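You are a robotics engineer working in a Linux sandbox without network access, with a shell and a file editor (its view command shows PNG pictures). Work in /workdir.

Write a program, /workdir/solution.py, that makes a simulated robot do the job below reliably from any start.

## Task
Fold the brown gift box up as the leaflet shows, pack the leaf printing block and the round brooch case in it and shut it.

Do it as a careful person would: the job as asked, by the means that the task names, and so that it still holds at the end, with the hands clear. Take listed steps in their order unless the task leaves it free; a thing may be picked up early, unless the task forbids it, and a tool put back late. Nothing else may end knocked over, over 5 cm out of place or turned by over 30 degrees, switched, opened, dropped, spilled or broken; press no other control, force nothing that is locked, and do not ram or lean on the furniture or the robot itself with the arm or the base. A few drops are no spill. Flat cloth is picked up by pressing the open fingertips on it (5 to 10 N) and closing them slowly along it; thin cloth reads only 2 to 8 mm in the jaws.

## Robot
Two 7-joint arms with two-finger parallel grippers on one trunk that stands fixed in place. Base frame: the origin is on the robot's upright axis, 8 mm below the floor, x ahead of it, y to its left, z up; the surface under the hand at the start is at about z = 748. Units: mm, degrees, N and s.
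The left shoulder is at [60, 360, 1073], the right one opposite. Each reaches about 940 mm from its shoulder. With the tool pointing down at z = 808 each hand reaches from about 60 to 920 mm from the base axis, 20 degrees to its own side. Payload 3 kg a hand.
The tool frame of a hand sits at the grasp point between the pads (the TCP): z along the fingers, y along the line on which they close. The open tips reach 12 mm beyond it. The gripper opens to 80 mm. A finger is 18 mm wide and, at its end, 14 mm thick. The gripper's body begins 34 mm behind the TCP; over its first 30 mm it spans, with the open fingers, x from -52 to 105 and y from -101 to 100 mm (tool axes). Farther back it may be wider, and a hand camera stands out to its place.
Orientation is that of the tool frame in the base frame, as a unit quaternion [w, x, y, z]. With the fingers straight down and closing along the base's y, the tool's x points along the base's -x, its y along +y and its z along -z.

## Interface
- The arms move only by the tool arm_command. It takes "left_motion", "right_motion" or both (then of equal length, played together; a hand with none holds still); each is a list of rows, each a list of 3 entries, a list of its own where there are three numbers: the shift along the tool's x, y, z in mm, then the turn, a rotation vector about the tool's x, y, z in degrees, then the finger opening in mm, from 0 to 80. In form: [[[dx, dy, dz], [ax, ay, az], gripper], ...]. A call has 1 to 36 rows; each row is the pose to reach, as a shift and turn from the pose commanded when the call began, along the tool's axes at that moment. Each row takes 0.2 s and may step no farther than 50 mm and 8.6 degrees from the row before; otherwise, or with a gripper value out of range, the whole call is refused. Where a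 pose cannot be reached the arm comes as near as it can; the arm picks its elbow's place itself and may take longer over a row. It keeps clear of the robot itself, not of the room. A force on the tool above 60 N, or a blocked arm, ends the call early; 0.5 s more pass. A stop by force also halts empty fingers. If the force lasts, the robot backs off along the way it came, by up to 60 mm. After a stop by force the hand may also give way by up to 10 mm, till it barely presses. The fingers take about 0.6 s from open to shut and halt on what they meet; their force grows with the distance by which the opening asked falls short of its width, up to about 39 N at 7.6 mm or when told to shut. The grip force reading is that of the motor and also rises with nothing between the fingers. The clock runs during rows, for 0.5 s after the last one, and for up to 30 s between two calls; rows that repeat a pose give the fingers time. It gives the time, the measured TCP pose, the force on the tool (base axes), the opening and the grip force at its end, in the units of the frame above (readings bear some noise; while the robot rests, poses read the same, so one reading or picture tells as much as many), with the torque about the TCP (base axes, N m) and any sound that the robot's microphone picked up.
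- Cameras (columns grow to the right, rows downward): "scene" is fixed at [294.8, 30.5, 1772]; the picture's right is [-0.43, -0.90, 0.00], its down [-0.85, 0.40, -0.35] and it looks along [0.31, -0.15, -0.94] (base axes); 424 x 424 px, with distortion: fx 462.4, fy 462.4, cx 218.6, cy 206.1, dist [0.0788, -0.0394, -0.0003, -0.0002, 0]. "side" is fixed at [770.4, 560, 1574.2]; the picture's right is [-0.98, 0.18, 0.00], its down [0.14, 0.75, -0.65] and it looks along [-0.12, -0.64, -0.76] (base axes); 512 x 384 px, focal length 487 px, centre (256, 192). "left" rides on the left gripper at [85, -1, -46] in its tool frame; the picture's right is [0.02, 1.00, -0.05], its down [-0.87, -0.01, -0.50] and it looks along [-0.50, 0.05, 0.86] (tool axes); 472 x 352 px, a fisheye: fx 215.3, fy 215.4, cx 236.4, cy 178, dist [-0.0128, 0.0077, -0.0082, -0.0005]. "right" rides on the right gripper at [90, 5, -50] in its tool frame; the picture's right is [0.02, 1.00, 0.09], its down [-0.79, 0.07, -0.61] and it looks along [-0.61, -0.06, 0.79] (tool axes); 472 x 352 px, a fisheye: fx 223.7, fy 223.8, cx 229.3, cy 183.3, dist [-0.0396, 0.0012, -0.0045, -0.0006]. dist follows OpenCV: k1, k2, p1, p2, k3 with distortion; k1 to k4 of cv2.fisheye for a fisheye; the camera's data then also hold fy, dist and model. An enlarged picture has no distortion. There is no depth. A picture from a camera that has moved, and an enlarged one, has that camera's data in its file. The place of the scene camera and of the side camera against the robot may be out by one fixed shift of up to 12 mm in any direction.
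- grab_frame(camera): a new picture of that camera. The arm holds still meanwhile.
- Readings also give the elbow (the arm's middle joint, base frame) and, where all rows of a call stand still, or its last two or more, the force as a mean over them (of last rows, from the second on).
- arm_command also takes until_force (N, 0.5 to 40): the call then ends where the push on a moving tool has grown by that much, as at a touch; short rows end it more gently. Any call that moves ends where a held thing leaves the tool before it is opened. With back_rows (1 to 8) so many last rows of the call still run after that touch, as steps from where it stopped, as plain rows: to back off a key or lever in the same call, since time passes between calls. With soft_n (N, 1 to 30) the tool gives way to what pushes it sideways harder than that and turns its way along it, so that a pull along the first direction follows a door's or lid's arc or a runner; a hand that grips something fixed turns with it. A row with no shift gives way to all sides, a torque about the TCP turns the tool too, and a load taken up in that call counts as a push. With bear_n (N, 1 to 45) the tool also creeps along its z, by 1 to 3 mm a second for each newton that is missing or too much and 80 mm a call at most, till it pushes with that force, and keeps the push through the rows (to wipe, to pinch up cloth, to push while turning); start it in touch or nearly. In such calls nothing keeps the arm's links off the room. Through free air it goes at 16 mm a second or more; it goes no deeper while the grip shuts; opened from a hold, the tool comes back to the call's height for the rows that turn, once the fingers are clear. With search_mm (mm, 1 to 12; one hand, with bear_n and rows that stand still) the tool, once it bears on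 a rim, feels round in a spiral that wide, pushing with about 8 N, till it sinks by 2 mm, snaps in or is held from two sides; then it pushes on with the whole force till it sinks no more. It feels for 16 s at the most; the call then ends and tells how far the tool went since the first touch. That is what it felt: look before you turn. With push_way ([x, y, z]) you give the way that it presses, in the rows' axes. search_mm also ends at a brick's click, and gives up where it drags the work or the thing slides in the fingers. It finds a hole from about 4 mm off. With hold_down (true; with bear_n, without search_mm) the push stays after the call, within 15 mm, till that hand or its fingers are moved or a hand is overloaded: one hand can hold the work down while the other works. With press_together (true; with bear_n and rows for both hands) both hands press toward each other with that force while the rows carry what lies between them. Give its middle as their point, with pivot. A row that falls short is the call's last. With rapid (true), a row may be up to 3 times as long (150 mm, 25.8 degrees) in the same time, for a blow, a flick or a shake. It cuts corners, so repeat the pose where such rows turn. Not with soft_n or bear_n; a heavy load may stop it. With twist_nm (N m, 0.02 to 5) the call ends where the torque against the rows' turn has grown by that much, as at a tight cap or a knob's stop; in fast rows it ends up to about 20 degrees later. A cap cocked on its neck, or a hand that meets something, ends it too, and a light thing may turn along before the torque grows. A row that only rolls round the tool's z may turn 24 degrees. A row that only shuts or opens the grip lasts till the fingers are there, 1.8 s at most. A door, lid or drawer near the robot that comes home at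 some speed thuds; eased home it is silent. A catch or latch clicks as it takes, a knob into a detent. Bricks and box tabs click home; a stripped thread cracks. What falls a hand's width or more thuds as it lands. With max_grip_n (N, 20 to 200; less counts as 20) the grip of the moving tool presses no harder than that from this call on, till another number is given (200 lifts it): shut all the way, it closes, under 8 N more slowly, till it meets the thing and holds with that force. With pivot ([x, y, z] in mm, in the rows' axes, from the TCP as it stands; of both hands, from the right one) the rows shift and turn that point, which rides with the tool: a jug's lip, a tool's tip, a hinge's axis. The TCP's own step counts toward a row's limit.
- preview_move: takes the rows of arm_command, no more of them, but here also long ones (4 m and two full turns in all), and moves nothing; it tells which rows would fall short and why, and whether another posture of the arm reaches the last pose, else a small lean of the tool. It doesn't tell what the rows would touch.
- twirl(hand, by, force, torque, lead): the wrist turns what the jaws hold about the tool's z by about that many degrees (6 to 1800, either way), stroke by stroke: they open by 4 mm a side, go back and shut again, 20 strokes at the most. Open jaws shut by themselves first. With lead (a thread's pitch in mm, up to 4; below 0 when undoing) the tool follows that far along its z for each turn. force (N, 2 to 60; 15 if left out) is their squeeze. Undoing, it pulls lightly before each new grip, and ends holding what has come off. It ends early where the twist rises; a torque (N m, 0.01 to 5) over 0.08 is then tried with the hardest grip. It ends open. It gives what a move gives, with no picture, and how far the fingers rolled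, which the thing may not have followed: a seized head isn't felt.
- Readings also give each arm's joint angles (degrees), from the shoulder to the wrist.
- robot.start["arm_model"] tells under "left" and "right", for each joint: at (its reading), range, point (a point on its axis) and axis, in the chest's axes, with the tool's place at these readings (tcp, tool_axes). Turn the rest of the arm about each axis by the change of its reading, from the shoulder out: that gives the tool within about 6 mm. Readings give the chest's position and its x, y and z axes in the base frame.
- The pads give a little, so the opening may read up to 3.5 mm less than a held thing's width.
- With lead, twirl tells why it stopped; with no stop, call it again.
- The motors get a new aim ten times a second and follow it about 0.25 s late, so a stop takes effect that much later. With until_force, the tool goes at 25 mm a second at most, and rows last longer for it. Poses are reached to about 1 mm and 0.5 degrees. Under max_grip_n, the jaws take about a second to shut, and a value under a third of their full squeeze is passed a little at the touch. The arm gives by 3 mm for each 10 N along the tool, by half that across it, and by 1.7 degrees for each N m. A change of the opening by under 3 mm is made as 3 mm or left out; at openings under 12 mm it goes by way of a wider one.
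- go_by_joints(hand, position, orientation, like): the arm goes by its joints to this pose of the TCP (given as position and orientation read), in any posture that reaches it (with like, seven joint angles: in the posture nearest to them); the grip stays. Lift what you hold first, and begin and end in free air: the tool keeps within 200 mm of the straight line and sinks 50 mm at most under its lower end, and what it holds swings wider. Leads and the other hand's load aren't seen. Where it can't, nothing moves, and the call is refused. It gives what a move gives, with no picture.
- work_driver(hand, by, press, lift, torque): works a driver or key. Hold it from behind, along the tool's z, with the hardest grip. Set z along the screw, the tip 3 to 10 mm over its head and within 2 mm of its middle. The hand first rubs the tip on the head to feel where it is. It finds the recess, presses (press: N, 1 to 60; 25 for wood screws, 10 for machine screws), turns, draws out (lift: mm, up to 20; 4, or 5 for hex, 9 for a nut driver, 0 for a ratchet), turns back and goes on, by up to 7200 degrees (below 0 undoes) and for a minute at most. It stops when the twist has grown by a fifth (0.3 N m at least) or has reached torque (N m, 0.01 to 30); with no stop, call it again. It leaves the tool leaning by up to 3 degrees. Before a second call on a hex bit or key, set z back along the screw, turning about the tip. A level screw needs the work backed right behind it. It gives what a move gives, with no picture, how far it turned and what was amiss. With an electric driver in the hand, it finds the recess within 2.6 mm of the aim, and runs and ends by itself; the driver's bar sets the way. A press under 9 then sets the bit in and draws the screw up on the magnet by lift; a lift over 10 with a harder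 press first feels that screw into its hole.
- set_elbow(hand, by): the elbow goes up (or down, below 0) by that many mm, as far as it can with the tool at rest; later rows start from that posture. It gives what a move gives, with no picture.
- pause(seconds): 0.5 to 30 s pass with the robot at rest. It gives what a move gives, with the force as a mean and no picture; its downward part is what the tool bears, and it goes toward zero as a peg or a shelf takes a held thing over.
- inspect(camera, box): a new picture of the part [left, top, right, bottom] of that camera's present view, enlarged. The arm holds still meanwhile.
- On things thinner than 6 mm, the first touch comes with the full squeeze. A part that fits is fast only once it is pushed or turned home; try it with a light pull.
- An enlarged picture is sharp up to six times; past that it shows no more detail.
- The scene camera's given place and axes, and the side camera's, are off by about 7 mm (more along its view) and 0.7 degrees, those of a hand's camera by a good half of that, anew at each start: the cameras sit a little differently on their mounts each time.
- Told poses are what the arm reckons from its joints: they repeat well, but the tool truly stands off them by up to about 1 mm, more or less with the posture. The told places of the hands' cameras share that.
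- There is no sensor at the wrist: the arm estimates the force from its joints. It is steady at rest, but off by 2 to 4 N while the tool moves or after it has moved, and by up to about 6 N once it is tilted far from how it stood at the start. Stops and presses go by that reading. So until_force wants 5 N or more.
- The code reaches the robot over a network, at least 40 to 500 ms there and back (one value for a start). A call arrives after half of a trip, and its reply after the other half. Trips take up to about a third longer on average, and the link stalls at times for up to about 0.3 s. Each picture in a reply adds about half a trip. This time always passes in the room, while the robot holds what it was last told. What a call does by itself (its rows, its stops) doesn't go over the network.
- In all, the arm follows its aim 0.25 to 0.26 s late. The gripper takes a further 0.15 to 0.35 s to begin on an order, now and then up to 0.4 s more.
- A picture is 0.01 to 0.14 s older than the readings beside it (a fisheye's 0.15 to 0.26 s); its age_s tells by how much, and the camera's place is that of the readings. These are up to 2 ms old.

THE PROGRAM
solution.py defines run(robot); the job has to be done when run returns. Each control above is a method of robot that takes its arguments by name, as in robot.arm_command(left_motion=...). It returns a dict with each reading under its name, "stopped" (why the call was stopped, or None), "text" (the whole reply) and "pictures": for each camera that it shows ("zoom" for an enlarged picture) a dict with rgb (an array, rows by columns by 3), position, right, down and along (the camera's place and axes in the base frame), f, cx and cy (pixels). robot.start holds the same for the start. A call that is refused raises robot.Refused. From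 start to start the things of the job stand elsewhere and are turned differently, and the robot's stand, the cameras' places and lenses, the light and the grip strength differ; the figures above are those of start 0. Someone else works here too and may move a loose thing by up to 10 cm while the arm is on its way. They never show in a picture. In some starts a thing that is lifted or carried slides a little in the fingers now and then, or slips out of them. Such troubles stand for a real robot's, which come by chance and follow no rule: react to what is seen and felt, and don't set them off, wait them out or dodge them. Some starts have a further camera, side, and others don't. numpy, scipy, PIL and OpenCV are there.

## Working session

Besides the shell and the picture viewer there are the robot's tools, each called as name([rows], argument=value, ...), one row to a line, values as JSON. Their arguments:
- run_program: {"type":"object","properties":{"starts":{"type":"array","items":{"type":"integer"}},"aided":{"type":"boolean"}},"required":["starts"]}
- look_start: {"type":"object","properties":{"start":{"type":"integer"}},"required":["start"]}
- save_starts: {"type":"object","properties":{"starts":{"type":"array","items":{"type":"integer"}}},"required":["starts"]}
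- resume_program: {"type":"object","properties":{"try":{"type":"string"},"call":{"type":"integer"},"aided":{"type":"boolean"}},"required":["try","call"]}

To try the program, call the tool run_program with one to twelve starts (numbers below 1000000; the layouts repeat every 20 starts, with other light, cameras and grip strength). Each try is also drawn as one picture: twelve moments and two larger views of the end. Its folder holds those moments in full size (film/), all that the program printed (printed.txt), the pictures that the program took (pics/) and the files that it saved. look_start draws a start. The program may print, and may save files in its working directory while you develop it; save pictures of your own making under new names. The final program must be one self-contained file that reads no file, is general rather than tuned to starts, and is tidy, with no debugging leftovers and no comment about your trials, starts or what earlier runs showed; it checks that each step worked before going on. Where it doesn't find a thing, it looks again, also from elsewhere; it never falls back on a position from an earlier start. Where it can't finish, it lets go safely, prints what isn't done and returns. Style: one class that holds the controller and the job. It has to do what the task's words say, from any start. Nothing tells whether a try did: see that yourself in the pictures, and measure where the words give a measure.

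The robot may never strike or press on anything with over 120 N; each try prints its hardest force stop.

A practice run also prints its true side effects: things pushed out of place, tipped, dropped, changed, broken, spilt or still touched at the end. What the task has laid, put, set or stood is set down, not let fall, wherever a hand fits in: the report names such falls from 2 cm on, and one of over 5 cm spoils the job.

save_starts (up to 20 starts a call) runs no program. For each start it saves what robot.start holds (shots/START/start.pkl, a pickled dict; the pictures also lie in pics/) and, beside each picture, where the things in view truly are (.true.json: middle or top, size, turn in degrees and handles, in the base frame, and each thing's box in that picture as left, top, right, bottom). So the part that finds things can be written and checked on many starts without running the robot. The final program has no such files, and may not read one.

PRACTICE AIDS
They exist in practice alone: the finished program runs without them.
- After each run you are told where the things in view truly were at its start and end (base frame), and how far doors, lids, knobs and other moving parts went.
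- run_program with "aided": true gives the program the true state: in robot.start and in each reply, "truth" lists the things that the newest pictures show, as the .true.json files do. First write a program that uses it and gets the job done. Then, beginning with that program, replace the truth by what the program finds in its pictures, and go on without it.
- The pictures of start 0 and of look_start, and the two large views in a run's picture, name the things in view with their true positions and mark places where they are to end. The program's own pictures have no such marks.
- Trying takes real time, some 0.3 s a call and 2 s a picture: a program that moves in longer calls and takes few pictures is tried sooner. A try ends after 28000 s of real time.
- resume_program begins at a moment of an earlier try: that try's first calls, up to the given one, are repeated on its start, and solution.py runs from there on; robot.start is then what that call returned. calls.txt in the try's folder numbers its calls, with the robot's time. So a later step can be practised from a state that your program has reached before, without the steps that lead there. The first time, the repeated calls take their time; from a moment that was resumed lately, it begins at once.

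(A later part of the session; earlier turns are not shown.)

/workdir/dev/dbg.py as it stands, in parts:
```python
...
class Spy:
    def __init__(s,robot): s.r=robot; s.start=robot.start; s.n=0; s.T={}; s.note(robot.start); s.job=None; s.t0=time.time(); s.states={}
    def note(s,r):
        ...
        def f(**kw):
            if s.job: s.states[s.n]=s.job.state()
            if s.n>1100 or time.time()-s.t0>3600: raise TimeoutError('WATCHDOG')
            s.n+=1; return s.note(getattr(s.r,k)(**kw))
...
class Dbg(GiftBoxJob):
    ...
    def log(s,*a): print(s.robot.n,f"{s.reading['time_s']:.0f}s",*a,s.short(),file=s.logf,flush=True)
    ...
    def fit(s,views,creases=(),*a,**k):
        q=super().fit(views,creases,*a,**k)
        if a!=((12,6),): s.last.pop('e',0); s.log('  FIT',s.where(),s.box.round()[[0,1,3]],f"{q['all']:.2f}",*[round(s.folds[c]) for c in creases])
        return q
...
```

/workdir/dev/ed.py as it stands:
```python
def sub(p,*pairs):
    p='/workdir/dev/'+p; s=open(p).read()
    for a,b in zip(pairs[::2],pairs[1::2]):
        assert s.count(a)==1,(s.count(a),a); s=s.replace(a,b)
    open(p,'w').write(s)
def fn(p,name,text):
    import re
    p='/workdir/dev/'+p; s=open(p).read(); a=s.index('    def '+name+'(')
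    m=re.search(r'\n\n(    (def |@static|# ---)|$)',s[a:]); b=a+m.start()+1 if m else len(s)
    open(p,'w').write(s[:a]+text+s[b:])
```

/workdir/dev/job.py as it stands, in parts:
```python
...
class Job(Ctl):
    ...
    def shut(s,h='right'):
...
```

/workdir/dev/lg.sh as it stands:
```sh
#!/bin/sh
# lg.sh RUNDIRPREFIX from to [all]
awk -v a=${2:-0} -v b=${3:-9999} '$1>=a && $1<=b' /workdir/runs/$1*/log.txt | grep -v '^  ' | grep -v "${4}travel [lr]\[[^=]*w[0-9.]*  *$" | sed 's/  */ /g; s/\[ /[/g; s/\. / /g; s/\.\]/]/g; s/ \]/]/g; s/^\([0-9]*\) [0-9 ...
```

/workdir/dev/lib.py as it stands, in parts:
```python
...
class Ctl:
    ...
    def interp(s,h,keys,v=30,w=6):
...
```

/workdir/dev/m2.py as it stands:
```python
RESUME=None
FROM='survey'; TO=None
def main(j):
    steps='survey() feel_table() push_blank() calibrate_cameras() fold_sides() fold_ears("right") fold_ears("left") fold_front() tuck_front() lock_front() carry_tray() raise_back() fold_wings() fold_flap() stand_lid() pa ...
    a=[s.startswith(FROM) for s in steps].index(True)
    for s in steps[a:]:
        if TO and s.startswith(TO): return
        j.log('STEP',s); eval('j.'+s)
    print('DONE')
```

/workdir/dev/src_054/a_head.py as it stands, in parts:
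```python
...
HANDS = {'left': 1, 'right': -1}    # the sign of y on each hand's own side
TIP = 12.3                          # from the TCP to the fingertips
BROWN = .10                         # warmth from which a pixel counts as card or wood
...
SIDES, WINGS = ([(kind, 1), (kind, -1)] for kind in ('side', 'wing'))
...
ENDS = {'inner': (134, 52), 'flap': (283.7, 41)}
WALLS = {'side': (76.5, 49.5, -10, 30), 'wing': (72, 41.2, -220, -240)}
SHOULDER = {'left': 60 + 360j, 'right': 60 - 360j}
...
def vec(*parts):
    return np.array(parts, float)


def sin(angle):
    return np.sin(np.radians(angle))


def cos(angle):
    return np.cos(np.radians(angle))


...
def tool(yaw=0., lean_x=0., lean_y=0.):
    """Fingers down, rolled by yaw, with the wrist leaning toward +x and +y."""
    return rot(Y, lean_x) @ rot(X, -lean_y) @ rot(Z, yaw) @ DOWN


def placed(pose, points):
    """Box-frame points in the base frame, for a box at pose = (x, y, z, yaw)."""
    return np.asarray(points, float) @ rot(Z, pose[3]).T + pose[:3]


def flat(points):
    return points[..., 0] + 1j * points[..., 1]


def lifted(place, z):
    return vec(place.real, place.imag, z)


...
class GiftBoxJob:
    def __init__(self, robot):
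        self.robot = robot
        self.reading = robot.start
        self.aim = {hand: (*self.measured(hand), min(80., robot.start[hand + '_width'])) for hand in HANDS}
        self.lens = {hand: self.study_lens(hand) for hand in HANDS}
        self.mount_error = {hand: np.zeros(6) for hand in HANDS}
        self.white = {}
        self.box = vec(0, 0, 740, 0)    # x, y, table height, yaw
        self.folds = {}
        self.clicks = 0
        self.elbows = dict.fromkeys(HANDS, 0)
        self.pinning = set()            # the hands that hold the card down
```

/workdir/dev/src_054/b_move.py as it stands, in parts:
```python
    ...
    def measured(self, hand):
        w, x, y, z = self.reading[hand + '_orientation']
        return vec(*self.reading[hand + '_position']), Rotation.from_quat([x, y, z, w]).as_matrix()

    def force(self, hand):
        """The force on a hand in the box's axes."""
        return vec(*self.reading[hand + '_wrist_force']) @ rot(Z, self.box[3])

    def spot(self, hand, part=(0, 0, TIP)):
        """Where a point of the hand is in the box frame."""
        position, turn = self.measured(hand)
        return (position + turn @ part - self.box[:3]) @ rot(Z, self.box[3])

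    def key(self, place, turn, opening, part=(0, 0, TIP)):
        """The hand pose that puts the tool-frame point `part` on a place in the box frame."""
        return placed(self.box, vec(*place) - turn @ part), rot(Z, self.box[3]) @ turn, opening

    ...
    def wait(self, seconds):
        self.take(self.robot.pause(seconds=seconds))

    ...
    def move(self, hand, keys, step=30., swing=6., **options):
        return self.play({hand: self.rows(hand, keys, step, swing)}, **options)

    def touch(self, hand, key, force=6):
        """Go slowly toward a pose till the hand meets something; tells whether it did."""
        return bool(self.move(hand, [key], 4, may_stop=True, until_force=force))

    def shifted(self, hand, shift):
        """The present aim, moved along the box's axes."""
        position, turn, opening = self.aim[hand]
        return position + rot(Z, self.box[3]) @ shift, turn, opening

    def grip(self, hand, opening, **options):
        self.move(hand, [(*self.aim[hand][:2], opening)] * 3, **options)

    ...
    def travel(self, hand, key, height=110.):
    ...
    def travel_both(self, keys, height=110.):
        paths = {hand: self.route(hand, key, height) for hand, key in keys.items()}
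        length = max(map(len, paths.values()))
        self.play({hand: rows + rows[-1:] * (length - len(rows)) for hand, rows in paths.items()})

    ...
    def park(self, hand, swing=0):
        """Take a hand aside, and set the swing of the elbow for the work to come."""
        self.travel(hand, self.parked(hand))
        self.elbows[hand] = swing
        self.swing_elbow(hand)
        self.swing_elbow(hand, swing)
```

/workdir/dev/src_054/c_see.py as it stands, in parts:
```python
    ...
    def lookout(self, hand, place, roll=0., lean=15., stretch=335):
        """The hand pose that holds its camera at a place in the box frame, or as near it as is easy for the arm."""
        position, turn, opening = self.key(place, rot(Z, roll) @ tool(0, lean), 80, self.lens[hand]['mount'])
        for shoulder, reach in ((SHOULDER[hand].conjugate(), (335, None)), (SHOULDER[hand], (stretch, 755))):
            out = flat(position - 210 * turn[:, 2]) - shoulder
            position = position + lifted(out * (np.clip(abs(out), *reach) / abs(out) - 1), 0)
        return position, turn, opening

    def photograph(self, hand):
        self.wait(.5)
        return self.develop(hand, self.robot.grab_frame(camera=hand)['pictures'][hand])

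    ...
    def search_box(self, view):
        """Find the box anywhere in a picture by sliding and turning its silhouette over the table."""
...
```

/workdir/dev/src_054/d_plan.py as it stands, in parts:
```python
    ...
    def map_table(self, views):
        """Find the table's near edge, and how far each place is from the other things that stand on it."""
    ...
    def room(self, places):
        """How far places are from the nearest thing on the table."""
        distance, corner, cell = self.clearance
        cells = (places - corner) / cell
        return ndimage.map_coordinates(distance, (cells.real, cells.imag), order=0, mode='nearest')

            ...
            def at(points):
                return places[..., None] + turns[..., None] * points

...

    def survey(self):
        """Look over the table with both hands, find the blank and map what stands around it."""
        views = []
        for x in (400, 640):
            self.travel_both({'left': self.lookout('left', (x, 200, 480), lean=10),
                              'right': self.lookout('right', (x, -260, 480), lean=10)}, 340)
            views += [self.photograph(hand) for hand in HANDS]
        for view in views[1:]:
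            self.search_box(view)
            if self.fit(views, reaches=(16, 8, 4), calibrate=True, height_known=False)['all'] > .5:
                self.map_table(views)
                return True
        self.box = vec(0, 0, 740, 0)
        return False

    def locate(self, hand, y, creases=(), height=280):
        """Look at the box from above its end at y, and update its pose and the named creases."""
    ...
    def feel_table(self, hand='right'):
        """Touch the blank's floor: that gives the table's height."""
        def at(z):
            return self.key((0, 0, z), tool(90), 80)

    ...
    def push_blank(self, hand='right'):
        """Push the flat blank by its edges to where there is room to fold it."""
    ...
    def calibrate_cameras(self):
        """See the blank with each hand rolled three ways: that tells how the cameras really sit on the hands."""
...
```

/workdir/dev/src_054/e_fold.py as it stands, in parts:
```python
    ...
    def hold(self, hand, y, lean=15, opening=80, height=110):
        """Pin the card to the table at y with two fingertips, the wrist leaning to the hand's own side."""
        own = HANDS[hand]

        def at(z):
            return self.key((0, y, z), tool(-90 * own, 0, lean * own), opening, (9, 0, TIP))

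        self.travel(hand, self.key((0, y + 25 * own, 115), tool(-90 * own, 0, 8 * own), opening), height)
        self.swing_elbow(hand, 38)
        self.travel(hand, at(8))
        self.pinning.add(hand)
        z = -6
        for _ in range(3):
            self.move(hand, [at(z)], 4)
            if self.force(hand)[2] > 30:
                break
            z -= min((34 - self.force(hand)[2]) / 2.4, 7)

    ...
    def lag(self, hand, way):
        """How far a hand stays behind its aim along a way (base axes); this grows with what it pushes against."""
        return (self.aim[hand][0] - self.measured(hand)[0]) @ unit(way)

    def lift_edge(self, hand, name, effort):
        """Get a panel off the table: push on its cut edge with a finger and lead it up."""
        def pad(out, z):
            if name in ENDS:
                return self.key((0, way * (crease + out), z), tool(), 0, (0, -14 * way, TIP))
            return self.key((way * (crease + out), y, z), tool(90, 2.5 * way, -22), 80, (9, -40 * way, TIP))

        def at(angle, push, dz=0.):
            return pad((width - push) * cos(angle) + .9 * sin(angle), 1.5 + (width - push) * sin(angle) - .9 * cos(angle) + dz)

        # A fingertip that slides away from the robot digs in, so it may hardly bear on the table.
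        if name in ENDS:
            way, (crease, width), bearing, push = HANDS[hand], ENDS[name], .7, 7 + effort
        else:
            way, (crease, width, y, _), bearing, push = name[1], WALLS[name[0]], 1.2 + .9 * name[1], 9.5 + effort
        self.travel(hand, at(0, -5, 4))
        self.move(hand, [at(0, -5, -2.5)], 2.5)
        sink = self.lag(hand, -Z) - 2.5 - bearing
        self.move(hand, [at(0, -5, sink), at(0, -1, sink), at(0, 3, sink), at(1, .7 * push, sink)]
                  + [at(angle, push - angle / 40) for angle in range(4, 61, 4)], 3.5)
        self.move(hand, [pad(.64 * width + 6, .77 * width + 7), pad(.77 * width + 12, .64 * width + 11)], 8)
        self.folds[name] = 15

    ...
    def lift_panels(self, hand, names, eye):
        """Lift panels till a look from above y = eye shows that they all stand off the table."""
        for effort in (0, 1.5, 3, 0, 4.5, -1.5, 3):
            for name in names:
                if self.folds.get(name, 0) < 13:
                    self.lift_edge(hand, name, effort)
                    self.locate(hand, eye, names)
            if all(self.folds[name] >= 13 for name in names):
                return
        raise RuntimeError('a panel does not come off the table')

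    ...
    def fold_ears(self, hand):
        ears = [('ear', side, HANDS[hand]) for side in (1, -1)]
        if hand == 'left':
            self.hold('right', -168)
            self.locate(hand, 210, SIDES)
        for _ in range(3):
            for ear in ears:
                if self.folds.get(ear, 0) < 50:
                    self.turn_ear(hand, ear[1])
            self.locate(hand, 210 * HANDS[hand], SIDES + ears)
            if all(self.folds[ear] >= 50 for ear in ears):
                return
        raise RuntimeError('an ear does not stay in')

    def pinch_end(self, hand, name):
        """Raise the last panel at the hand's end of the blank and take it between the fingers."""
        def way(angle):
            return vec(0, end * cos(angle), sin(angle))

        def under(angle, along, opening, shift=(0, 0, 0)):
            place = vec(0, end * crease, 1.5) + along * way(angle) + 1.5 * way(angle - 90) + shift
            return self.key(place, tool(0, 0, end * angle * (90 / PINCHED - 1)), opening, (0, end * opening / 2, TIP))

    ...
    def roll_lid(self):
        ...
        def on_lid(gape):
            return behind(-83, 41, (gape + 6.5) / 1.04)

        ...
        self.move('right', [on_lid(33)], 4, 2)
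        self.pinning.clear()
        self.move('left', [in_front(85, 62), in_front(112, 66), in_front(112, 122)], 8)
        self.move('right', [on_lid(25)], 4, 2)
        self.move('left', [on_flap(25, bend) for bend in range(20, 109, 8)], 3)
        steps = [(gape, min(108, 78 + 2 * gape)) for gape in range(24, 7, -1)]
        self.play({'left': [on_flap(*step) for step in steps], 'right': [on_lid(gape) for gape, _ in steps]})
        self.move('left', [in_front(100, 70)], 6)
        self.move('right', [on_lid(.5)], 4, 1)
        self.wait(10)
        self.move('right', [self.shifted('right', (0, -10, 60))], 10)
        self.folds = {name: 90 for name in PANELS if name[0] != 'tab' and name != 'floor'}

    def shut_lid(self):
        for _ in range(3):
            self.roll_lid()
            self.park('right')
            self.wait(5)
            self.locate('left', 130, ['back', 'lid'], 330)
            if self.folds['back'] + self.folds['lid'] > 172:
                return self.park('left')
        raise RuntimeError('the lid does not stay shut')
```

```bash
cd /workdir/dev && cat mk2.sh && python3 - <<'E'
exec(open('ed.py').read())
sub('src/e_fold.py','''            if self.force(hand)[2] > 30:
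                break
            z -= min((34 - self.force(hand)[2]) / 2.4, 7)''','''            if self.force(hand)[2] > 34:
                break
            z -= min((38 - self.force(hand)[2]) / 2.1, 8)''',
"        z = -6\n","        z = -8\n",
'''at(0, 3, sink), at(1, .7 * push, sink)]
                  + [at(angle, push - angle / 40) for angle in range(4, 61, 4)], 3.5)''',
'''at(0, 3, sink), at(1, .7 * push, sink)]
                  + [at(angle, push + np.interp(angle, (4, 20, 60), (-1, creep, -1))) for angle in range(4, 61, 4)], 3.5)''',
'''            way, (crease, width), bearing, push = HANDS[hand], ENDS[name], .7, 7 + effort''',
'''            way, (crease, width), bearing, push, creep = HANDS[hand], ENDS[name], .7, 7.5 + effort, 0''',
'''            way, (crease, width, y, _), bearing, push = name[1], WALLS[name[0]], 1.2 + .9 * name[1], 9.5 + effort''',
'''            way, (crease, width, y, _), bearing, push, creep = name[1], WALLS[name[0]], 1.2 + .9 * name[1], 10 + effort, 2.5''',
"for effort in (0, 1.5, 3, 0, 4.5, -1.5, 3):","for effort in (0, 1.5, 0, 3, 1, -1.5, 2, 0, 3.5, 1):",
"on_lid(.5)","on_lid(2)",
'''            self.park('right')
            self.wait(5)
            self.locate('left', 130, ['back', 'lid'], 330)
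            if self.folds['back'] + self.folds['lid'] > 172:
                return self.park('left')''','''            self.park('left')
            self.wait(10)
            self.locate('right', -250, ['back', 'lid'], 240)
            if self.folds['back'] + self.folds['lid'] > 174:
                return self.park('right')''')
fn('src/d_plan.py','survey','''    def survey(self):
        """Look over the table with both hands, find the blank and map what stands around it."""
        for ahead, aside, height in ((0, 0, 480), (60, -90, 520), (-30, 110, 430)):
            views, self.box = [], vec(0, 0, TABLE, 0)
            for x in (400 + ahead, 640 + ahead):
                self.travel_both({'left': self.lookout('left', (x, 200 + aside, height), lean=10),
                                  'right': self.lookout('right', (x, -260 + aside, height), lean=10)}, 340)
                views += [self.photograph(hand) for hand in HANDS]
            for view in views[1:]:
                self.box[2] = TABLE
                self.search_box(view)
                if self.fit(views, reaches=(16, 8, 4), calibrate=True, height_known=False)['all'] > .5:
                    return self.map_table(views)
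        raise RuntimeError('the blank is not to be found')
''')
sub('src/a_head.py',"self.box = vec(0, 0, 740, 0)    #","self.box = vec(0, 0, TABLE, 0)  #",
"TIP = 12.3   ","TABLE = 740                         # about how high the table is, till it has been seen and felt\nTIP = 12.3   ")
open('src/g_job.py','w').write('''    # ---------------------------------------------------------------- the job

    def let_go(self):
        """Set down what is carried, open the hands and draw them up out of the work."""
        self.pinning.clear()
        self.aim = {hand: (*self.measured(hand), self.aim[hand][2]) for hand in HANDS}
        for hand in ('right', 'left'):
            try:
                width = self.reading[hand + '_width']
                if width - self.aim[hand][2] > 30:
                    self.touch(hand, self.shifted(hand, -self.spot(hand)[2] * Z))
                self.grip(hand, min(width + 12, 80), may_stop=True)
                position, turn, opening = self.aim[hand]
                self.move(hand, [(position + 20 * Z - back * turn[:, 2], turn, opening) for back in (0, 110)], 10)
            except (RuntimeError, self.robot.Refused) as trouble:
                print(f'The {hand} hand could not be drawn back: {trouble}')

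    def steps(self):
        return {'finding the blank': (self.survey, self.feel_table),
                'making room for it': (self.push_blank, self.calibrate_cameras),
                'folding the sides': (self.fold_sides,),
                'folding the ears': (self.fold_back_ears, self.fold_front_ears),
                'folding and locking the front wall': (self.fold_front, self.tuck_front, self.lock_front),
                'folding the back wall': (self.carry_tray, self.raise_back),
                'folding the wings and the flap': (self.fold_wings, self.fold_flap, self.stand_lid),
                'packing the block and the case': (self.pack_goods,),
                'shutting the lid': (self.shut_lid,)}

    def run(self):
        to_do = self.steps()
        try:
            for name in list(to_do):
                for step in to_do[name]:
                    step()
                del to_do[name]
            print('The box is folded, packed and shut.')
        except (RuntimeError, self.robot.Refused) as trouble:
            self.let_go()
            print(f'Stopped: {trouble}. Not done: {", ".join(to_do)}.')


def run(robot):
    GiftBoxJob(robot).run()
''')
sub('src/e_fold.py','''        if hand == 'left':
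            self.hold('right', -168)
            self.locate(hand, 210, SIDES)
''','',
'''        raise RuntimeError('an ear does not stay in')
''','''        raise RuntimeError('an ear does not stay in')

    def fold_back_ears(self):
        self.fold_ears('right')

    def fold_front_ears(self):
        self.hold('right', -168)
        self.locate('left', 210, SIDES)
        self.fold_ears('left')
''')
open('m2.py','w').write('''RESUME=None
FROM='survey'; TO=None
def main(j):
    S=GiftBoxJob.steps(j); flat_=[f for v in S.values() for f in v]; names=[f.__name__ for f in flat_]
    keep=names[names.index(FROM):names.index(TO) if TO else None]
    def wrap_(f):
        def g():
            j.log('STEP',f.__name__)
            try: f()
            except Exception: j.log(traceback.format_exc()); raise
        return g
    j.SKIP=j.SKIP+('steps','SKIP')
    j.steps=lambda:{k:[wrap_(f) for f in v if f.__name__ in keep] for k,v in S.items()}
    j.run()
''')
sub('dbg.py',"s.start=robot.start; s.n=0;","s.start=robot.start; s.Refused=robot.Refused; s.n=0;")
open('m20.py','w').write('''def main(j):
    j.survey(); j.feel_table(); j.push_blank(); j.calibrate_cameras()
    j.hold('left',62,22); j.locate('right',-225); j.lift_panels('right',SIDES,-225)
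    j.park('right',30); j.hold('left',-140,20,70); j.locate('right',-380,SIDES); j.lift_panels('right',WINGS,-400)
''')
E
./mk2.sh m20; tail -c 300 src/f_pack.py | cat -A | tail -3
```

```text
#!/bin/sh
cd /workdir; cat dev/src/*.py dev/dbg.py dev/$1.py > solution.py; python3 -m py_compile solution.py
                set_down.add(name)$
        raise RuntimeError('the goods do not go into the tray')$
$
```

run_program(starts=[24,35], aided=true)

```text
start 24: the program ran to its end; ended at 284 s after 131 calls; force stops 0; side effects: gift box lid is still touched; picture: runs/055_start24/film.png
truly, at the start (base frame, mm): brown gift box middle [436.0, -230.0, 736.0], turned -172.0 degrees; leaf printing block middle [464.0, 168.0, 755.0], turned -127.0 degrees; brown gift box inside top [436.0, -232.0, 737.0], turned -172.0 degrees; round brooch case middle [418.0, 233.0, 755.0], turned 129.0 degrees; gift box leaflet middle [773.0, -202.0, 867.0], turned -98.0 degrees; brown gift box left side middle [536.0, -216.0, 736.0], turned to -0.0 degrees (shut 90.0, open 0.0); brown gift box left back ear middle [551.0, -320.0, 736.0], turned to 0.0 degrees (shut 90.0, open 0.0); goods board middle [431.0, 209.0, 741.0], turned -151.0 degrees; brown gift box left front ear middle [520.0, -109.0, 736.0], turned to -0.0 degrees (shut 90.0, open 0.0); brown gift box back wall middle [451.0, -336.0, 736.0], turned to -0.0 degrees (shut 90.0, open 0.0); brown gift box left lid wing middle [556.0, -425.0, 736.0], turned to 0.0 degrees (shut 90.0, open 0.0); brown gift box front wall middle [420.0, -125.0, 736.0], turned to -0.0 degrees (shut 90.0, open 0.0); brown gift box wall top middle [416.0, -98.0, 736.0], turned to -0.0 degrees (shut 90.0, open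 0.0); brown gift box lid middle [466.0, -435.0, 736.0], turned to 0.0 degrees (shut 90.0, open 0.0); brown gift box right side middle [336.0, -245.0, 736.0], turned to -0.0 degrees (shut 90.0, open 0.0); brown gift box inner wall middle [412.0, -70.0, 736.0], turned to 0.0 degrees (shut 90.0, open 0.0)
truly, at the end (base frame, mm): brown gift box middle [478.0, -165.0, 736.0], turned 179.0 degrees; leaf printing block middle [464.0, 168.0, 755.0], turned -127.0 degrees; brown gift box inside top [478.0, -167.0, 738.0], turned 179.0 degrees; round brooch case middle [418.0, 233.0, 755.0], turned 129.0 degrees; brown gift box back wall middle [477.0, -272.0, 736.0], turned to -0.1 degrees (shut 90.0, open 0.0); brown gift box lid middle [475.0, -373.0, 736.0], turned to 0.1 degrees (shut 90.0, open 0.0); brown gift box left back ear middle [575.0, -273.0, 747.0], turned to -0.0 degrees (shut 90.0, open 0.0); brown gift box left lid wing middle [565.0, -377.0, 743.0], turned to 22.9 degrees (shut 90.0, open 0.0); brown gift box right back ear middle [378.0, -270.0, 746.0], turned to 0.0 degrees (shut 90.0, open 0.0); brown gift box right lid wing middle [385.0, -375.0, 742.0], turned to 17.4 degrees (shut 90.0, open 0.0); brown gift box lid flap middle [474.0, -469.0, 736.0], turned to 0.0 degrees (shut 90.0, open 0.0); brown gift box left side middle [577.0, -167.0, 747.0], turned to 27.2 degrees (shut 90.0, open 0.0); brown gift box right side middle [379.0, -164.0, 746.0], turned to 24.1 degrees (shut 90.0, open 0.0); brown gift box front wall middle [480.0, -59.0, 736.0], turned to 0.1 degrees (shut 90.0, open 0.0); brown gift box left front ear middle [578.0, -59.0, 747.0], turned to -0.0 degrees (shut 90.0, open 0.0); brown gift box right front ear middle [381.0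, -57.0, 746.0], turned to 0.0 degrees (shut 90.0, open 0.0)
truly, parts that move: brown gift box left side turns from 90 (shut) to 0 (open) degrees: -0 at the start, -0 to 60 on the way, 27.2 at the end; brown gift box left back ear turns from 90 (shut) to 0 (open) degrees: 0 at the start, 0 to 0 on the way, -0 at the end; brown gift box left front ear turns from 90 (shut) to 0 (open) degrees: -0 at the start, -0 to -0 on the way, -0 at the end; brown gift box back wall turns from 90 (shut) to 0 (open) degrees: -0 at the start, -0.1 to -0 on the way, -0.1 at the end; brown gift box left lid wing turns from 90 (shut) to 0 (open) degrees: 0 at the start, 0 to 52.8 on the way, 22.9 at the end; brown gift box front wall turns from 90 (shut) to 0 (open) degrees: -0 at the start, -0 to 0.1 on the way, 0.1 at the end; brown gift box wall top turns from 90 (shut) to 0 (open) degrees: -0 at the start, -0 to -0 on the way, -0 at the end; brown gift box lid turns from 90 (shut) to 0 (open) degrees: 0 at the start, 0 to 0.1 on the way, 0.1 at the end

start 35: the program ran to its end; ended at 257 s after 118 calls; force stops 0; side effects: gift box lid is still touched; picture: runs/055_start35/film.png
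truly, at the start (base frame, mm): brown gift box middle [494.0, 13.0, 746.0], turned -134.0 degrees; leaf printing block middle [563.0, 298.0, 766.0], turned 80.0 degrees; brown gift box inside top [495.0, 12.0, 748.0], turned -134.0 degrees; round brooch case middle [595.0, 192.0, 765.0], turned -64.0 degrees; brown gift box back wall middle [570.0, -62.0, 746.0], turned to -0.0 degrees (shut 90.0, open 0.0); brown gift box right back ear middle [499.0, -133.0, 746.0], turned to 0.0 degrees (shut 90.0, open 0.0); brown gift box lid middle [642.0, -132.0, 746.0], turned to 0.0 degrees (shut 90.0, open 0.0); brown gift box right lid wing middle [580.0, -199.0, 746.0], turned to 0.0 degrees (shut 90.0, open 0.0); brown gift box right side middle [423.0, -59.0, 746.0], turned to -0.0 degrees (shut 90.0, open 0.0); brown gift box left back ear middle [640.0, 11.0, 746.0], turned to 0.0 degrees (shut 90.0, open 0.0); brown gift box left lid wing middle [708.0, -70.0, 746.0], turned to 0.0 degrees (shut 90.0, open 0.0); brown gift box left side middle [565.0, 85.0, 746.0], turned to -0.0 degrees (shut 90.0, open 0.0); goods board middle [572.0, 255.0, 751.0], turned 30.0 degrees; brown gift box lid flap middle [711.0, -200.0, 746.0], turned to 0.0 degrees (shut 90.0, open 0.0); brown gift box front wall middle [418.0, 87.0, 746.0], turned to -0.0 degrees (shut 90.0, open 0.0); brown gift box right front ear middle [346.0, 16.0, 746.0], turned to -0.0 degrees (shut 90.0, open 0.0)
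truly, at the end (base frame, mm): brown gift box middle [490.0, -128.0, 746.0], turned -177.0 degrees; leaf printing block middle [563.0, 298.0, 766.0], turned 80.0 degrees; brown gift box inside top [490.0, -130.0, 748.0], turned -177.0 degrees; round brooch case middle [595.0, 192.0, 765.0], turned -64.0 degrees; brown gift box back wall middle [496.0, -234.0, 746.0], turned to -0.1 degrees (shut 90.0, open 0.0); brown gift box lid middle [502.0, -335.0, 746.0], turned to 0.1 degrees (shut 90.0, open 0.0); brown gift box left back ear middle [596.0, -228.0, 753.0], turned to 0.0 degrees (shut 90.0, open 0.0); brown gift box left lid wing middle [592.0, -333.0, 750.0], turned to 11.4 degrees (shut 90.0, open 0.0); brown gift box right back ear middle [397.0, -239.0, 754.0], turned to 0.0 degrees (shut 90.0, open 0.0); brown gift box right lid wing middle [412.0, -343.0, 752.0], turned to 18.1 degrees (shut 90.0, open 0.0); brown gift box lid flap middle [507.0, -431.0, 746.0], turned to 0.0 degrees (shut 90.0, open 0.0); brown gift box left side middle [590.0, -123.0, 754.0], turned to 16.8 degrees (shut 90.0, open 0.0); brown gift box right side middle [390.0, -134.0, 754.0], turned to 19.0 degrees (shut 90.0, open 0.0); brown gift box front wall middle [484.0, -22.0, 746.0], turned to 0.0 degrees (shut 90.0, open 0.0); brown gift box left front ear middle [584.0, -15.0, 753.0], turned to 0.0 degrees (shut 90.0, open 0.0); brown gift box right front ear middle [385.0, -26.0, 754.0], turned to 0.0 degrees (shut 90.0, open 0.0)
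truly, parts that move: brown gift box back wall turns from 90 (shut) to 0 (open) degrees: -0 at the start, -0.1 to -0 on the way, -0.1 at the end; brown gift box right back ear turns from 90 (shut) to 0 (open) degrees: 0 at the start, 0 to 0 on the way, 0 at the end; brown gift box lid turns from 90 (shut) to 0 (open) degrees: 0 at the start, 0 to 0.1 on the way, 0.1 at the end; brown gift box right lid wing turns from 90 (shut) to 0 (open) degrees: 0 at the start, 0 to 44.7 on the way, 18.1 at the end; brown gift box right side turns from 90 (shut) to 0 (open) degrees: -0 at the start, -0 to 46.4 on the way, 19 at the end; brown gift box left back ear turns from 90 (shut) to 0 (open) degrees: 0 at the start, 0 to 0 on the way, 0 at the end; brown gift box left lid wing turns from 90 (shut) to 0 (open) degrees: 0 at the start, 0 to 11.4 on the way, 11.4 at the end; brown gift box left side turns from 90 (shut) to 0 (open) degrees: -0 at the start, -0 to 16.8 on the way, 16.8 at the end
```

```bash
cd /workdir && for s in 24 35; do echo == $s; C=110 dev/lg.sh 055_start$s 50 999 | grep 'hold\|lift_edge\|FIT' | grep -v 'lift_edge.* 4[0-9]\.*[0-9]*\] F\[-*[0-2] -*[0-2] -*[0-2]\] w[0-9.]* *$'; done
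```

```text
== 24
52 FIT [470 -164 -4] 1.00 err[0.6 -0.8 0 -0.7]
57 hold l[0.7 53.4 6.5] F[-5 6 26] w79.8 
58 hold l[0.7 53.4 6.4] F[-7 8 39] w79.8 
61 FIT [470 -165 -4] 1.00 err[0.1 -0.4 0 -0.8]
63 lift_edge r[91.9 -1.2 5.1] F[-4 -1 4] w79.4 
64 lift_edge r[57.7 -1.7 40.8] F[0 0 -1] w79.9 Ls=12 err[2.5 0.4 0 0.3]
68 FIT [468 -167 -5] 1.00 10 0 err[0.4 -0.8 -0.1 -1]
70 lift_edge r[-90.8 -2.1 5.5] F[-1 0 8] w79.9 
71 lift_edge r[-57.5 -1.7 41.6] F[-1 0 -1] w79.9 Rs=1 err[-5.6 -1 -0.1 -2.4]
75 FIT [474 -167 -3] 1.00 10 0 err[0.3 -1.3 -0.1 -0.8]
77 lift_edge r[91.6 -1.5 5.1] F[-2 -2 7] w79.5 
78 lift_edge r[58.4 -2.4 39.3] F[3 -1 -2] w79.9 Ls=60 err[2.6 -1 -0.1 0]
79 lift_edge r[86.9 -2.2 47.2] F[0 0 -0] w79.9 Ls=27
82 FIT [471 -167 -4] 1.00 21 1 err[0.1 -0.7 -0.1 -0.8]
84 lift_edge r[-90.5 -1.6 5.2] F[-1 -1 10] w79.7 
85 lift_edge r[-58.7 -2.5 38.7] F[-8 -1 2] w79.9 Rs=55 err[-7.4 -1.9 -0.1 -2.8]
86 lift_edge r[-86.5 -1.6 47.8] F[0 -1 0] w79.9 Rs=24
89 FIT [477 -166 -2] 0.99 21 23 err[0 -1.1 -0.1 -0.7]
97 hold l[0.9 -149 6.8] F[-5 5 20] w69.9 
98 hold l[1.8 -149.8 6.7] F[-6 9 33] w69.9 err[4 -0.8 -0.1 -0.6]
99 hold l[1.8 -149.8 6.7] F[-8 10 36] w69.9 
103 FIT [476 -166 -3] 1.00 26 24 err[2.8 0 -0.1 -0.8]
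105 lift_edge r[78.6 -211.1 5.2] F[-3 1 6] w79.4 
106 lift_edge r[49.1 -211.6 34.7] F[-1 -1 0] w79.9 Lw=7 err[1.8 1.2 -0.1 0.2]
110 FIT [478 -169 -3] 0.98 9 2 err[3.7 -0.9 -0.1 -0.8]
112 lift_edge r[-78 -211.5 5.5] F[-1 -1 9] w79.9 
113 lift_edge r[-48.6 -211.9 34.1] F[-1 -1 0] w79.9 err[0.9 -2.2 -0.1 -2.5]
117 FIT [481 -167 -2] 0.98 9 2 err[3.5 -0.7 -0.1 -0.8]
119 lift_edge r[79.4 -211.1 5.4] F[-4 0 5] w79.4 
120 lift_edge r[50.5 -212.1 33.3] F[5 -2 0] w79.9 Lw=53 err[4.3 -0.1 -0.1 0.5]
121 lift_edge r[75.5 -211.3 42.6] F[0 -2 1] w79.9 Lw=23
124 FIT [480 -168 -3] 0.96 22 3 err[3.7 -0.5 -0.1 -0.9]
126 lift_edge r[-78 -210.9 5.4] F[1 0 10] w79.7 
127 lift_edge r[-53.7 -211.3 33] F[-17 -4 8] w80.1 Rw=43 err[1.8 -2.3 -0.1 -2.7]
128 lift_edge r[-75.1 -211.3 42.7] F[0 1 0] w79.9 Rw=17
131 FIT [482 -166 -2] 0.93 23 17 err[3.5 -1 -0.1 -0.8]
== 35
66 FIT [487 -126 3] 1.00 err[-0.1 -1.1 -0.7 0.1]
71 hold l[1.1 52.4 6.4] F[1 3 25] w80.1 err[-0.9 0.1 -0.7 0.1]
72 hold l[1.1 52.3 6.3] F[0 4 38] w80.1 
75 FIT [487 -128 2] 1.00 err[-0.2 -1.3 -0.8 -0]
77 lift_edge r[91.2 -1.6 5.8] F[-1 0 6] w79.8 
78 lift_edge r[56.6 -1.5 41.8] F[1 -1 0] w80.1 Ls=17 err[1.3 0.1 -0.8 0.5]
82 FIT [487 -130 2] 1.00 15 -1 err[0.1 -1.5 -0.8 0]
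84 lift_edge r[-91.2 -1.3 5.5] F[1 -1 9] w80.1 
85 lift_edge r[-62.3 -1.6 40.9] F[-12 -2 5] w80.1 Rs=46 err[-7.6 -4.2 -0.8 -1.6]
86 lift_edge r[-86.1 -1.4 48.1] F[1 0 -1] w80.1 Rs=19 err[-3.8 -2.8 -0.8 -0.7]
89 FIT [490 -129 3] 1.00 16 16 err[-0.1 -1.5 -0.8 -0.2]
98 hold l[1.4 -150 6.2] F[0 -1 19] w70.2 err[1.8 -2.2 -0.8 0.2]
99 hold l[2.2 -151.1 6] F[0 2 32] w70.2 err[1 -1.2 -0.8 0.1]
100 hold l[2.2 -151.1 6] F[-1 3 36] w70.2 
104 FIT [489 -130 3] 1.00 15 20 err[-0.1 -1.2 -0.7 -0]
106 lift_edge r[79.1 -210.4 5.3] F[-1 2 6] w79.8 
107 lift_edge r[50 -211.1 34.4] F[0 1 -0] w80.1 Lw=11
111 FIT [490 -131 2] 0.97 13 2 err[0.4 -1.3 -0.7 -0.1]
113 lift_edge r[-78.4 -211.2 5.5] F[-2 -2 12] w80.1 
114 lift_edge r[-52.4 -211.2 34.1] F[-13 -2 6] w80.1 Rw=45 err[-2.5 -4 -0.7 -1.6]
115 lift_edge r[-75.4 -210.9 42.5] F[1 -1 -2] w80.1 Rw=18 err[0 -2.5 -0.7 -1.1]
118 FIT [490 -130 3] 0.94 14 19 err[-0.3 -1.6 -0.7 0]
```

```bash
cd /workdir/dev && python3 - <<'E'
exec(open('ed.py').read())
fn('src/e_fold.py','lift_edge','''    def lift_edge(self, hand, name, effort):
        """Get a panel off the table: push on its cut edge with a finger and lead it up."""
        def pad(out, z):
            return self.key(lifted(along + way * (crease + out), z), *finger)

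        def at(angle, push, dz=0.):
            return pad((width - push) * cos(angle) + .9 * sin(angle), 1.5 + (width - push) * sin(angle) - .9 * cos(angle) + dz)

        if name in ENDS:
            way, (crease, width), along, push = 1j * HANDS[hand], ENDS[name], 0, 7.5 + effort
            finger = tool(), 0, (0, -14 * HANDS[hand], TIP)
        else:
            way, (crease, width, y, _) = name[1], WALLS[name[0]]
            along, push = 1j * y, 9 + effort
            wrist, *body = flat(placed(self.box, [(way * (crease + width + x), y + dy, 0) for x, dy in ((14, -70), (120, 10), (120, -50))]))
            # The back of a finger reaches deeper than its pad, but then the hand needs more room.
            if 265 < abs(wrist - SHOULDER[hand]) < 770 and self.room(np.array(body)).min() > -5:
                finger = tool(90, -.7 * way, -22), 0, (9, 14 * way, TIP)
            else:
                finger, push = (tool(90, 2.5 * way, -22), 80, (9, -40 * way, TIP)), push + 2
        self.travel(hand, at(0, -5, 4))
        self.move(hand, [at(0, -5, -2.5)], 2.5)
        # A fingertip that slides away from the robot digs in, so it may hardly bear on the table.
        sink = self.lag(hand, -Z) - 2.5 - np.interp(way.real, (-1, 0, 1), (.3, .7, 2.1))
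        self.move(hand, [at(0, -5, sink), at(0, -1, sink), at(0, 3, sink), at(1, .7 * push, sink)]
                  + [at(angle, push - abs(angle - 16) / 25) for angle in range(4, 61, 4)], 3.5)
        self.move(hand, [pad(.64 * width + 6, .77 * width + 7), pad(.77 * width + 12, .64 * width + 11)], 8)
        self.folds[name] = 15
''')
E
./mk2.sh m20
```

```text
(no output)
```

run_program(starts=[24,35], aided=true)

```text
start 24: the program ran to its end; ended at 257 s after 119 calls; force stops 0; side effects: gift box lid is still touched; picture: runs/056_start24/film.png
truly, at the start (base frame, mm): brown gift box middle [436.0, -230.0, 736.0], turned -172.0 degrees; leaf printing block middle [464.0, 168.0, 755.0], turned -127.0 degrees; brown gift box inside top [436.0, -232.0, 737.0], turned -172.0 degrees; round brooch case middle [418.0, 233.0, 755.0], turned 129.0 degrees; gift box leaflet middle [773.0, -202.0, 867.0], turned -98.0 degrees; brown gift box left side middle [536.0, -216.0, 736.0], turned to -0.0 degrees (shut 90.0, open 0.0); brown gift box left back ear middle [551.0, -320.0, 736.0], turned to 0.0 degrees (shut 90.0, open 0.0); goods board middle [431.0, 209.0, 741.0], turned -151.0 degrees; brown gift box left front ear middle [520.0, -109.0, 736.0], turned to -0.0 degrees (shut 90.0, open 0.0); brown gift box back wall middle [451.0, -336.0, 736.0], turned to -0.0 degrees (shut 90.0, open 0.0); brown gift box left lid wing middle [556.0, -425.0, 736.0], turned to 0.0 degrees (shut 90.0, open 0.0); brown gift box front wall middle [420.0, -125.0, 736.0], turned to -0.0 degrees (shut 90.0, open 0.0); brown gift box wall top middle [416.0, -98.0, 736.0], turned to -0.0 degrees (shut 90.0, open 0.0); brown gift box lid middle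 [466.0, -435.0, 736.0], turned to 0.0 degrees (shut 90.0, open 0.0); brown gift box right side middle [336.0, -245.0, 736.0], turned to -0.0 degrees (shut 90.0, open 0.0); brown gift box inner wall middle [412.0, -70.0, 736.0], turned to 0.0 degrees (shut 90.0, open 0.0)
truly, at the end (base frame, mm): brown gift box middle [470.0, -170.0, 736.0], turned 177.0 degrees; leaf printing block middle [464.0, 168.0, 755.0], turned -127.0 degrees; brown gift box inside top [470.0, -172.0, 738.0], turned 177.0 degrees; round brooch case middle [418.0, 233.0, 755.0], turned 129.0 degrees; brown gift box back wall middle [464.0, -276.0, 736.0], turned to -0.1 degrees (shut 90.0, open 0.0); brown gift box lid middle [458.0, -377.0, 736.0], turned to 0.1 degrees (shut 90.0, open 0.0); brown gift box right back ear middle [365.0, -270.0, 745.0], turned to 0.0 degrees (shut 90.0, open 0.0); brown gift box right lid wing middle [368.0, -375.0, 743.0], turned to 20.9 degrees (shut 90.0, open 0.0); brown gift box left back ear middle [562.0, -281.0, 747.0], turned to -0.0 degrees (shut 90.0, open 0.0); brown gift box left lid wing middle [547.0, -385.0, 744.0], turned to 24.6 degrees (shut 90.0, open 0.0); brown gift box lid flap middle [452.0, -473.0, 736.0], turned to 0.0 degrees (shut 90.0, open 0.0); brown gift box right side middle [370.0, -165.0, 745.0], turned to 22.1 degrees (shut 90.0, open 0.0); brown gift box left side middle [568.0, -176.0, 747.0], turned to 25.7 degrees (shut 90.0, open 0.0); brown gift box front wall middle [476.0, -64.0, 736.0], turned to 0.0 degrees (shut 90.0, open 0.0); brown gift box right front ear middle [377.0, -57.0, 745.0], turned to 0.0 degrees (shut 90.0, open 0.0); brown gift box left front ear middle [574.0, -69.0, 747.0], turned to -0.0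 degrees (shut 90.0, open 0.0)
truly, parts that move: brown gift box left side turns from 90 (shut) to 0 (open) degrees: -0 at the start, -0 to 57.4 on the way, 25.7 at the end; brown gift box left back ear turns from 90 (shut) to 0 (open) degrees: 0 at the start, 0 to 0 on the way, -0 at the end; brown gift box left front ear turns from 90 (shut) to 0 (open) degrees: -0 at the start, -0 to -0 on the way, -0 at the end; brown gift box back wall turns from 90 (shut) to 0 (open) degrees: -0 at the start, -0.1 to -0 on the way, -0.1 at the end; brown gift box left lid wing turns from 90 (shut) to 0 (open) degrees: 0 at the start, 0 to 55.1 on the way, 24.6 at the end; brown gift box front wall turns from 90 (shut) to 0 (open) degrees: -0 at the start, -0 to -0 on the way, 0 at the end; brown gift box wall top turns from 90 (shut) to 0 (open) degrees: -0 at the start, -0 to -0 on the way, -0 at the end; brown gift box lid turns from 90 (shut) to 0 (open) degrees: 0 at the start, 0 to 0.1 on the way, 0.1 at the end

start 35: the program ran to its end; ended at 247 s after 113 calls; force stops 1, the hardest at 60 N; side effects: gift box lid is still touched; picture: runs/056_start35/film.png
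truly, at the start (base frame, mm): brown gift box middle [494.0, 13.0, 746.0], turned -134.0 degrees; leaf printing block middle [563.0, 298.0, 766.0], turned 80.0 degrees; brown gift box inside top [495.0, 12.0, 748.0], turned -134.0 degrees; round brooch case middle [595.0, 192.0, 765.0], turned -64.0 degrees; brown gift box back wall middle [570.0, -62.0, 746.0], turned to -0.0 degrees (shut 90.0, open 0.0); brown gift box right back ear middle [499.0, -133.0, 746.0], turned to 0.0 degrees (shut 90.0, open 0.0); brown gift box lid middle [642.0, -132.0, 746.0], turned to 0.0 degrees (shut 90.0, open 0.0); brown gift box right lid wing middle [580.0, -199.0, 746.0], turned to 0.0 degrees (shut 90.0, open 0.0); brown gift box right side middle [423.0, -59.0, 746.0], turned to -0.0 degrees (shut 90.0, open 0.0); brown gift box left back ear middle [640.0, 11.0, 746.0], turned to 0.0 degrees (shut 90.0, open 0.0); brown gift box left lid wing middle [708.0, -70.0, 746.0], turned to 0.0 degrees (shut 90.0, open 0.0); brown gift box left side middle [565.0, 85.0, 746.0], turned to -0.0 degrees (shut 90.0, open 0.0); goods board middle [572.0, 255.0, 751.0], turned 30.0 degrees; brown gift box lid flap middle [711.0, -200.0, 746.0], turned to 0.0 degrees (shut 90.0, open 0.0); brown gift box front wall middle [418.0, 87.0, 746.0], turned to -0.0 degrees (shut 90.0, open 0.0); brown gift box right front ear middle [346.0, 16.0, 746.0], turned to -0.0 degrees (shut 90.0, open 0.0)
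truly, at the end (base frame, mm): brown gift box middle [488.0, -131.0, 746.0], turned -178.0 degrees; leaf printing block middle [563.0, 298.0, 766.0], turned 80.0 degrees; brown gift box inside top [488.0, -132.0, 748.0], turned -178.0 degrees; round brooch case middle [595.0, 192.0, 765.0], turned -64.0 degrees; brown gift box right lid wing middle [405.0, -344.0, 746.0], turned to 0.2 degrees (shut 90.0, open 0.0); brown gift box back wall middle [492.0, -237.0, 746.0], turned to -0.0 degrees (shut 90.0, open 0.0); brown gift box lid middle [496.0, -338.0, 746.0], turned to 0.0 degrees (shut 90.0, open 0.0); brown gift box left back ear middle [591.0, -232.0, 756.0], turned to 0.0 degrees (shut 90.0, open 0.0); brown gift box left lid wing middle [585.0, -337.0, 753.0], turned to 21.8 degrees (shut 90.0, open 0.0); brown gift box right back ear middle [393.0, -240.0, 755.0], turned to 0.0 degrees (shut 90.0, open 0.0); brown gift box lid flap middle [499.0, -434.0, 746.0], turned to 0.0 degrees (shut 90.0, open 0.0); brown gift box left side middle [587.0, -127.0, 756.0], turned to 23.0 degrees (shut 90.0, open 0.0); brown gift box right side middle [388.0, -134.0, 755.0], turned to 20.9 degrees (shut 90.0, open 0.0); brown gift box front wall middle [484.0, -24.0, 746.0], turned to 0.0 degrees (shut 90.0, open 0.0); brown gift box left front ear middle [583.0, -19.0, 756.0], turned to 0.0 degrees (shut 90.0, open 0.0); brown gift box right front ear middle [385.0, -27.0, 755.0], turned to 0.0 degrees (shut 90.0, open 0.0)
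truly, parts that move: brown gift box back wall turns from 90 (shut) to 0 (open) degrees: -0 at the start, -0.1 to -0 on the way, -0 at the end; brown gift box right back ear turns from 90 (shut) to 0 (open) degrees: 0 at the start, 0 to 0 on the way, 0 at the end; brown gift box lid turns from 90 (shut) to 0 (open) degrees: 0 at the start, 0 to 0.1 on the way, 0 at the end; brown gift box right lid wing turns from 90 (shut) to 0 (open) degrees: 0 at the start, 0 to 0.2 on the way, 0.2 at the end; brown gift box right side turns from 90 (shut) to 0 (open) degrees: -0 at the start, -0 to 49.7 on the way, 20.9 at the end; brown gift box left back ear turns from 90 (shut) to 0 (open) degrees: 0 at the start, 0 to 0 on the way, 0 at the end; brown gift box left lid wing turns from 90 (shut) to 0 (open) degrees: 0 at the start, 0 to 50.8 on the way, 21.8 at the end; brown gift box left side turns from 90 (shut) to 0 (open) degrees: -0 at the start, -0 to 53.3 on the way, 23 at the end
EXC 113 RuntimeError('stopped in row 3 (right hand): the force on the tool passed its limit at 60 N (the readings are from after the stop); the commanded pose is now the measured one')
```

```bash
cd /workdir && for s in 24 35; do echo == $s; C=110 dev/lg.sh 056_start$s 50 999 | grep 'lift_edge\|FIT' | grep -v 'lift_edge.* 4[0-9]\.*[0-9]*\] F\[-*[0-2] -*[0-2] -*[0-2]\] w[0-9.]* *$'; done
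```

```text
== 24
52 FIT [467 -166 -3] 1.00 err[0.6 -0.5 -1 -0.7]
61 FIT [467 -167 -3] 1.00 err[0.3 -1.1 -0.1 -0.7]
63 lift_edge r[91.6 -1.4 5.2] F[-3 -1 4] w79.7 
64 lift_edge r[58.1 -1 41.1] F[0 -1 -0] w79.9 Ls=7 err[2.3 -0.1 -0.1 0.1]
68 FIT [466 -168 -4] 1.00 6 0 err[0.5 -0.8 -0.1 -0.8]
70 lift_edge r[-144.3 -2.1 3.8] F[-2 0 7] w0 
71 lift_edge r[-115.1 -2.9 41.6] F[-10 -2 5] w0 Rs=52 err[-4 -0.7 -0.1 -2]
72 lift_edge r[-139.5 -1.1 46.1] F[0 -1 -0] w0 Rs=22
75 FIT [469 -168 -3] 1.00 6 19 err[0 -0.6 -0.1 -0.8]
77 lift_edge r[91.9 -1.2 5.4] F[-1 -2 4] w79.7 
78 lift_edge r[59.9 -3 40.8] F[7 -4 2] w79.9 Ls=57 err[3.1 -0.6 -0.1 0.4]
79 lift_edge r[86.9 -1.6 47.4] F[0 1 -0] w79.9 Ls=26
82 FIT [466 -168 -4] 1.00 22 20 err[0.1 -0.8 -0.1 -0.6]
97 FIT [471 -169 -3] 0.99 24 23 err[3 -0.6 -0.1 -0.7]
99 lift_edge r[79 -211.3 5.2] F[-2 -2 5] w79.7 
100 lift_edge r[49.7 -211 34.2] F[-1 0 0] w79.9 Lw=5 err[1.8 0.7 -0.1 0.3]
104 FIT [472 -171 -4] 0.99 7 2 err[3.4 -0.7 -0.1 -0.7]
106 lift_edge r[-131.6 -210.6 3.9] F[0 0 10] w0 sw-19 
107 lift_edge r[-106.5 -212.7 34.5] F[-10 -2 5] w0 sw-13 Rw=49 err[3.3 -0.9 -0.1 -2.1]
108 lift_edge r[-129.3 -211.3 41.1] F[0 -1 1] w0 sw-9 Rw=21
112 FIT [473 -171 -3] 0.95 7 20 err[3.2 -1 -0.1 -0.7]
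114 lift_edge r[79.2 -211.9 5.4] F[-3 -2 7] w79.5 
115 lift_edge r[51.6 -212.8 33.9] F[6 -2 4] w79.9 Lw=55 err[3 -0.4 -0.1 0.4]
116 lift_edge r[76.3 -210.8 42.8] F[-1 0 -0] w79.9 Lw=25
119 FIT [473 -171 -4] 0.92 23 20 err[3 -0.4 -0.1 -0.7]
== 35
66 FIT [485 -128 2] 1.00 err[-0.4 -1.1 -0.7 0.1]
75 FIT [487 -130 2] 1.00 err[-0.5 -1.2 -0.8 -0.1]
77 lift_edge r[144.4 -1.1 4.1] F[-2 2 6] w0 
78 lift_edge r[115.8 -3.9 43] F[8 -4 -0] w0 Ls=53 err[2.9 -0.2 -0.8 0.7]
79 lift_edge r[139.8 -1.4 45.6] F[1 0 -0] w0 Ls=23 err[1.3 -0.1 -0.8 0.4]
82 FIT [486 -131 2] 1.00 18 -1 err[-0.1 -1.5 -0.8 -0.1]
84 lift_edge r[-144.9 -1 3.8] F[-2 -2 6] w0 
85 lift_edge r[-114.5 -1.8 40.8] F[-9 -1 2] w0 Rs=50 err[-5.7 -2.8 -0.8 -1.2]
86 lift_edge r[-140.3 -0.9 45.9] F[3 0 0] w0 Rs=21 err[-4 -2.5 -0.8 -0.7]
89 FIT [489 -130 2] 1.00 20 17 err[0 -1.5 -0.7 -0]
104 FIT [489 -132 2] 1.00 22 22 err[-0.1 -1.2 -0.7 -0.1]
106 lift_edge r[133.1 -210.8 3.6] F[-2 -1 5] w0 
107 lift_edge r[107.3 -212.6 35.5] F[9 -5 2] w0 Lw=51 err[1.2 -0.6 -0.7 0.5]
108 lift_edge r[130 -211 41.1] F[-1 -1 1] w0 Lw=22
111 FIT [489 -133 2] 0.97 22 3 err[0.7 -1.5 -0.7 -0.1]
113 lift_edge r[-132.7 -211.7 4] F[1 -1 1] w0 WEAK3 row 3 (right hand): the force on the tool passed its limit
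```

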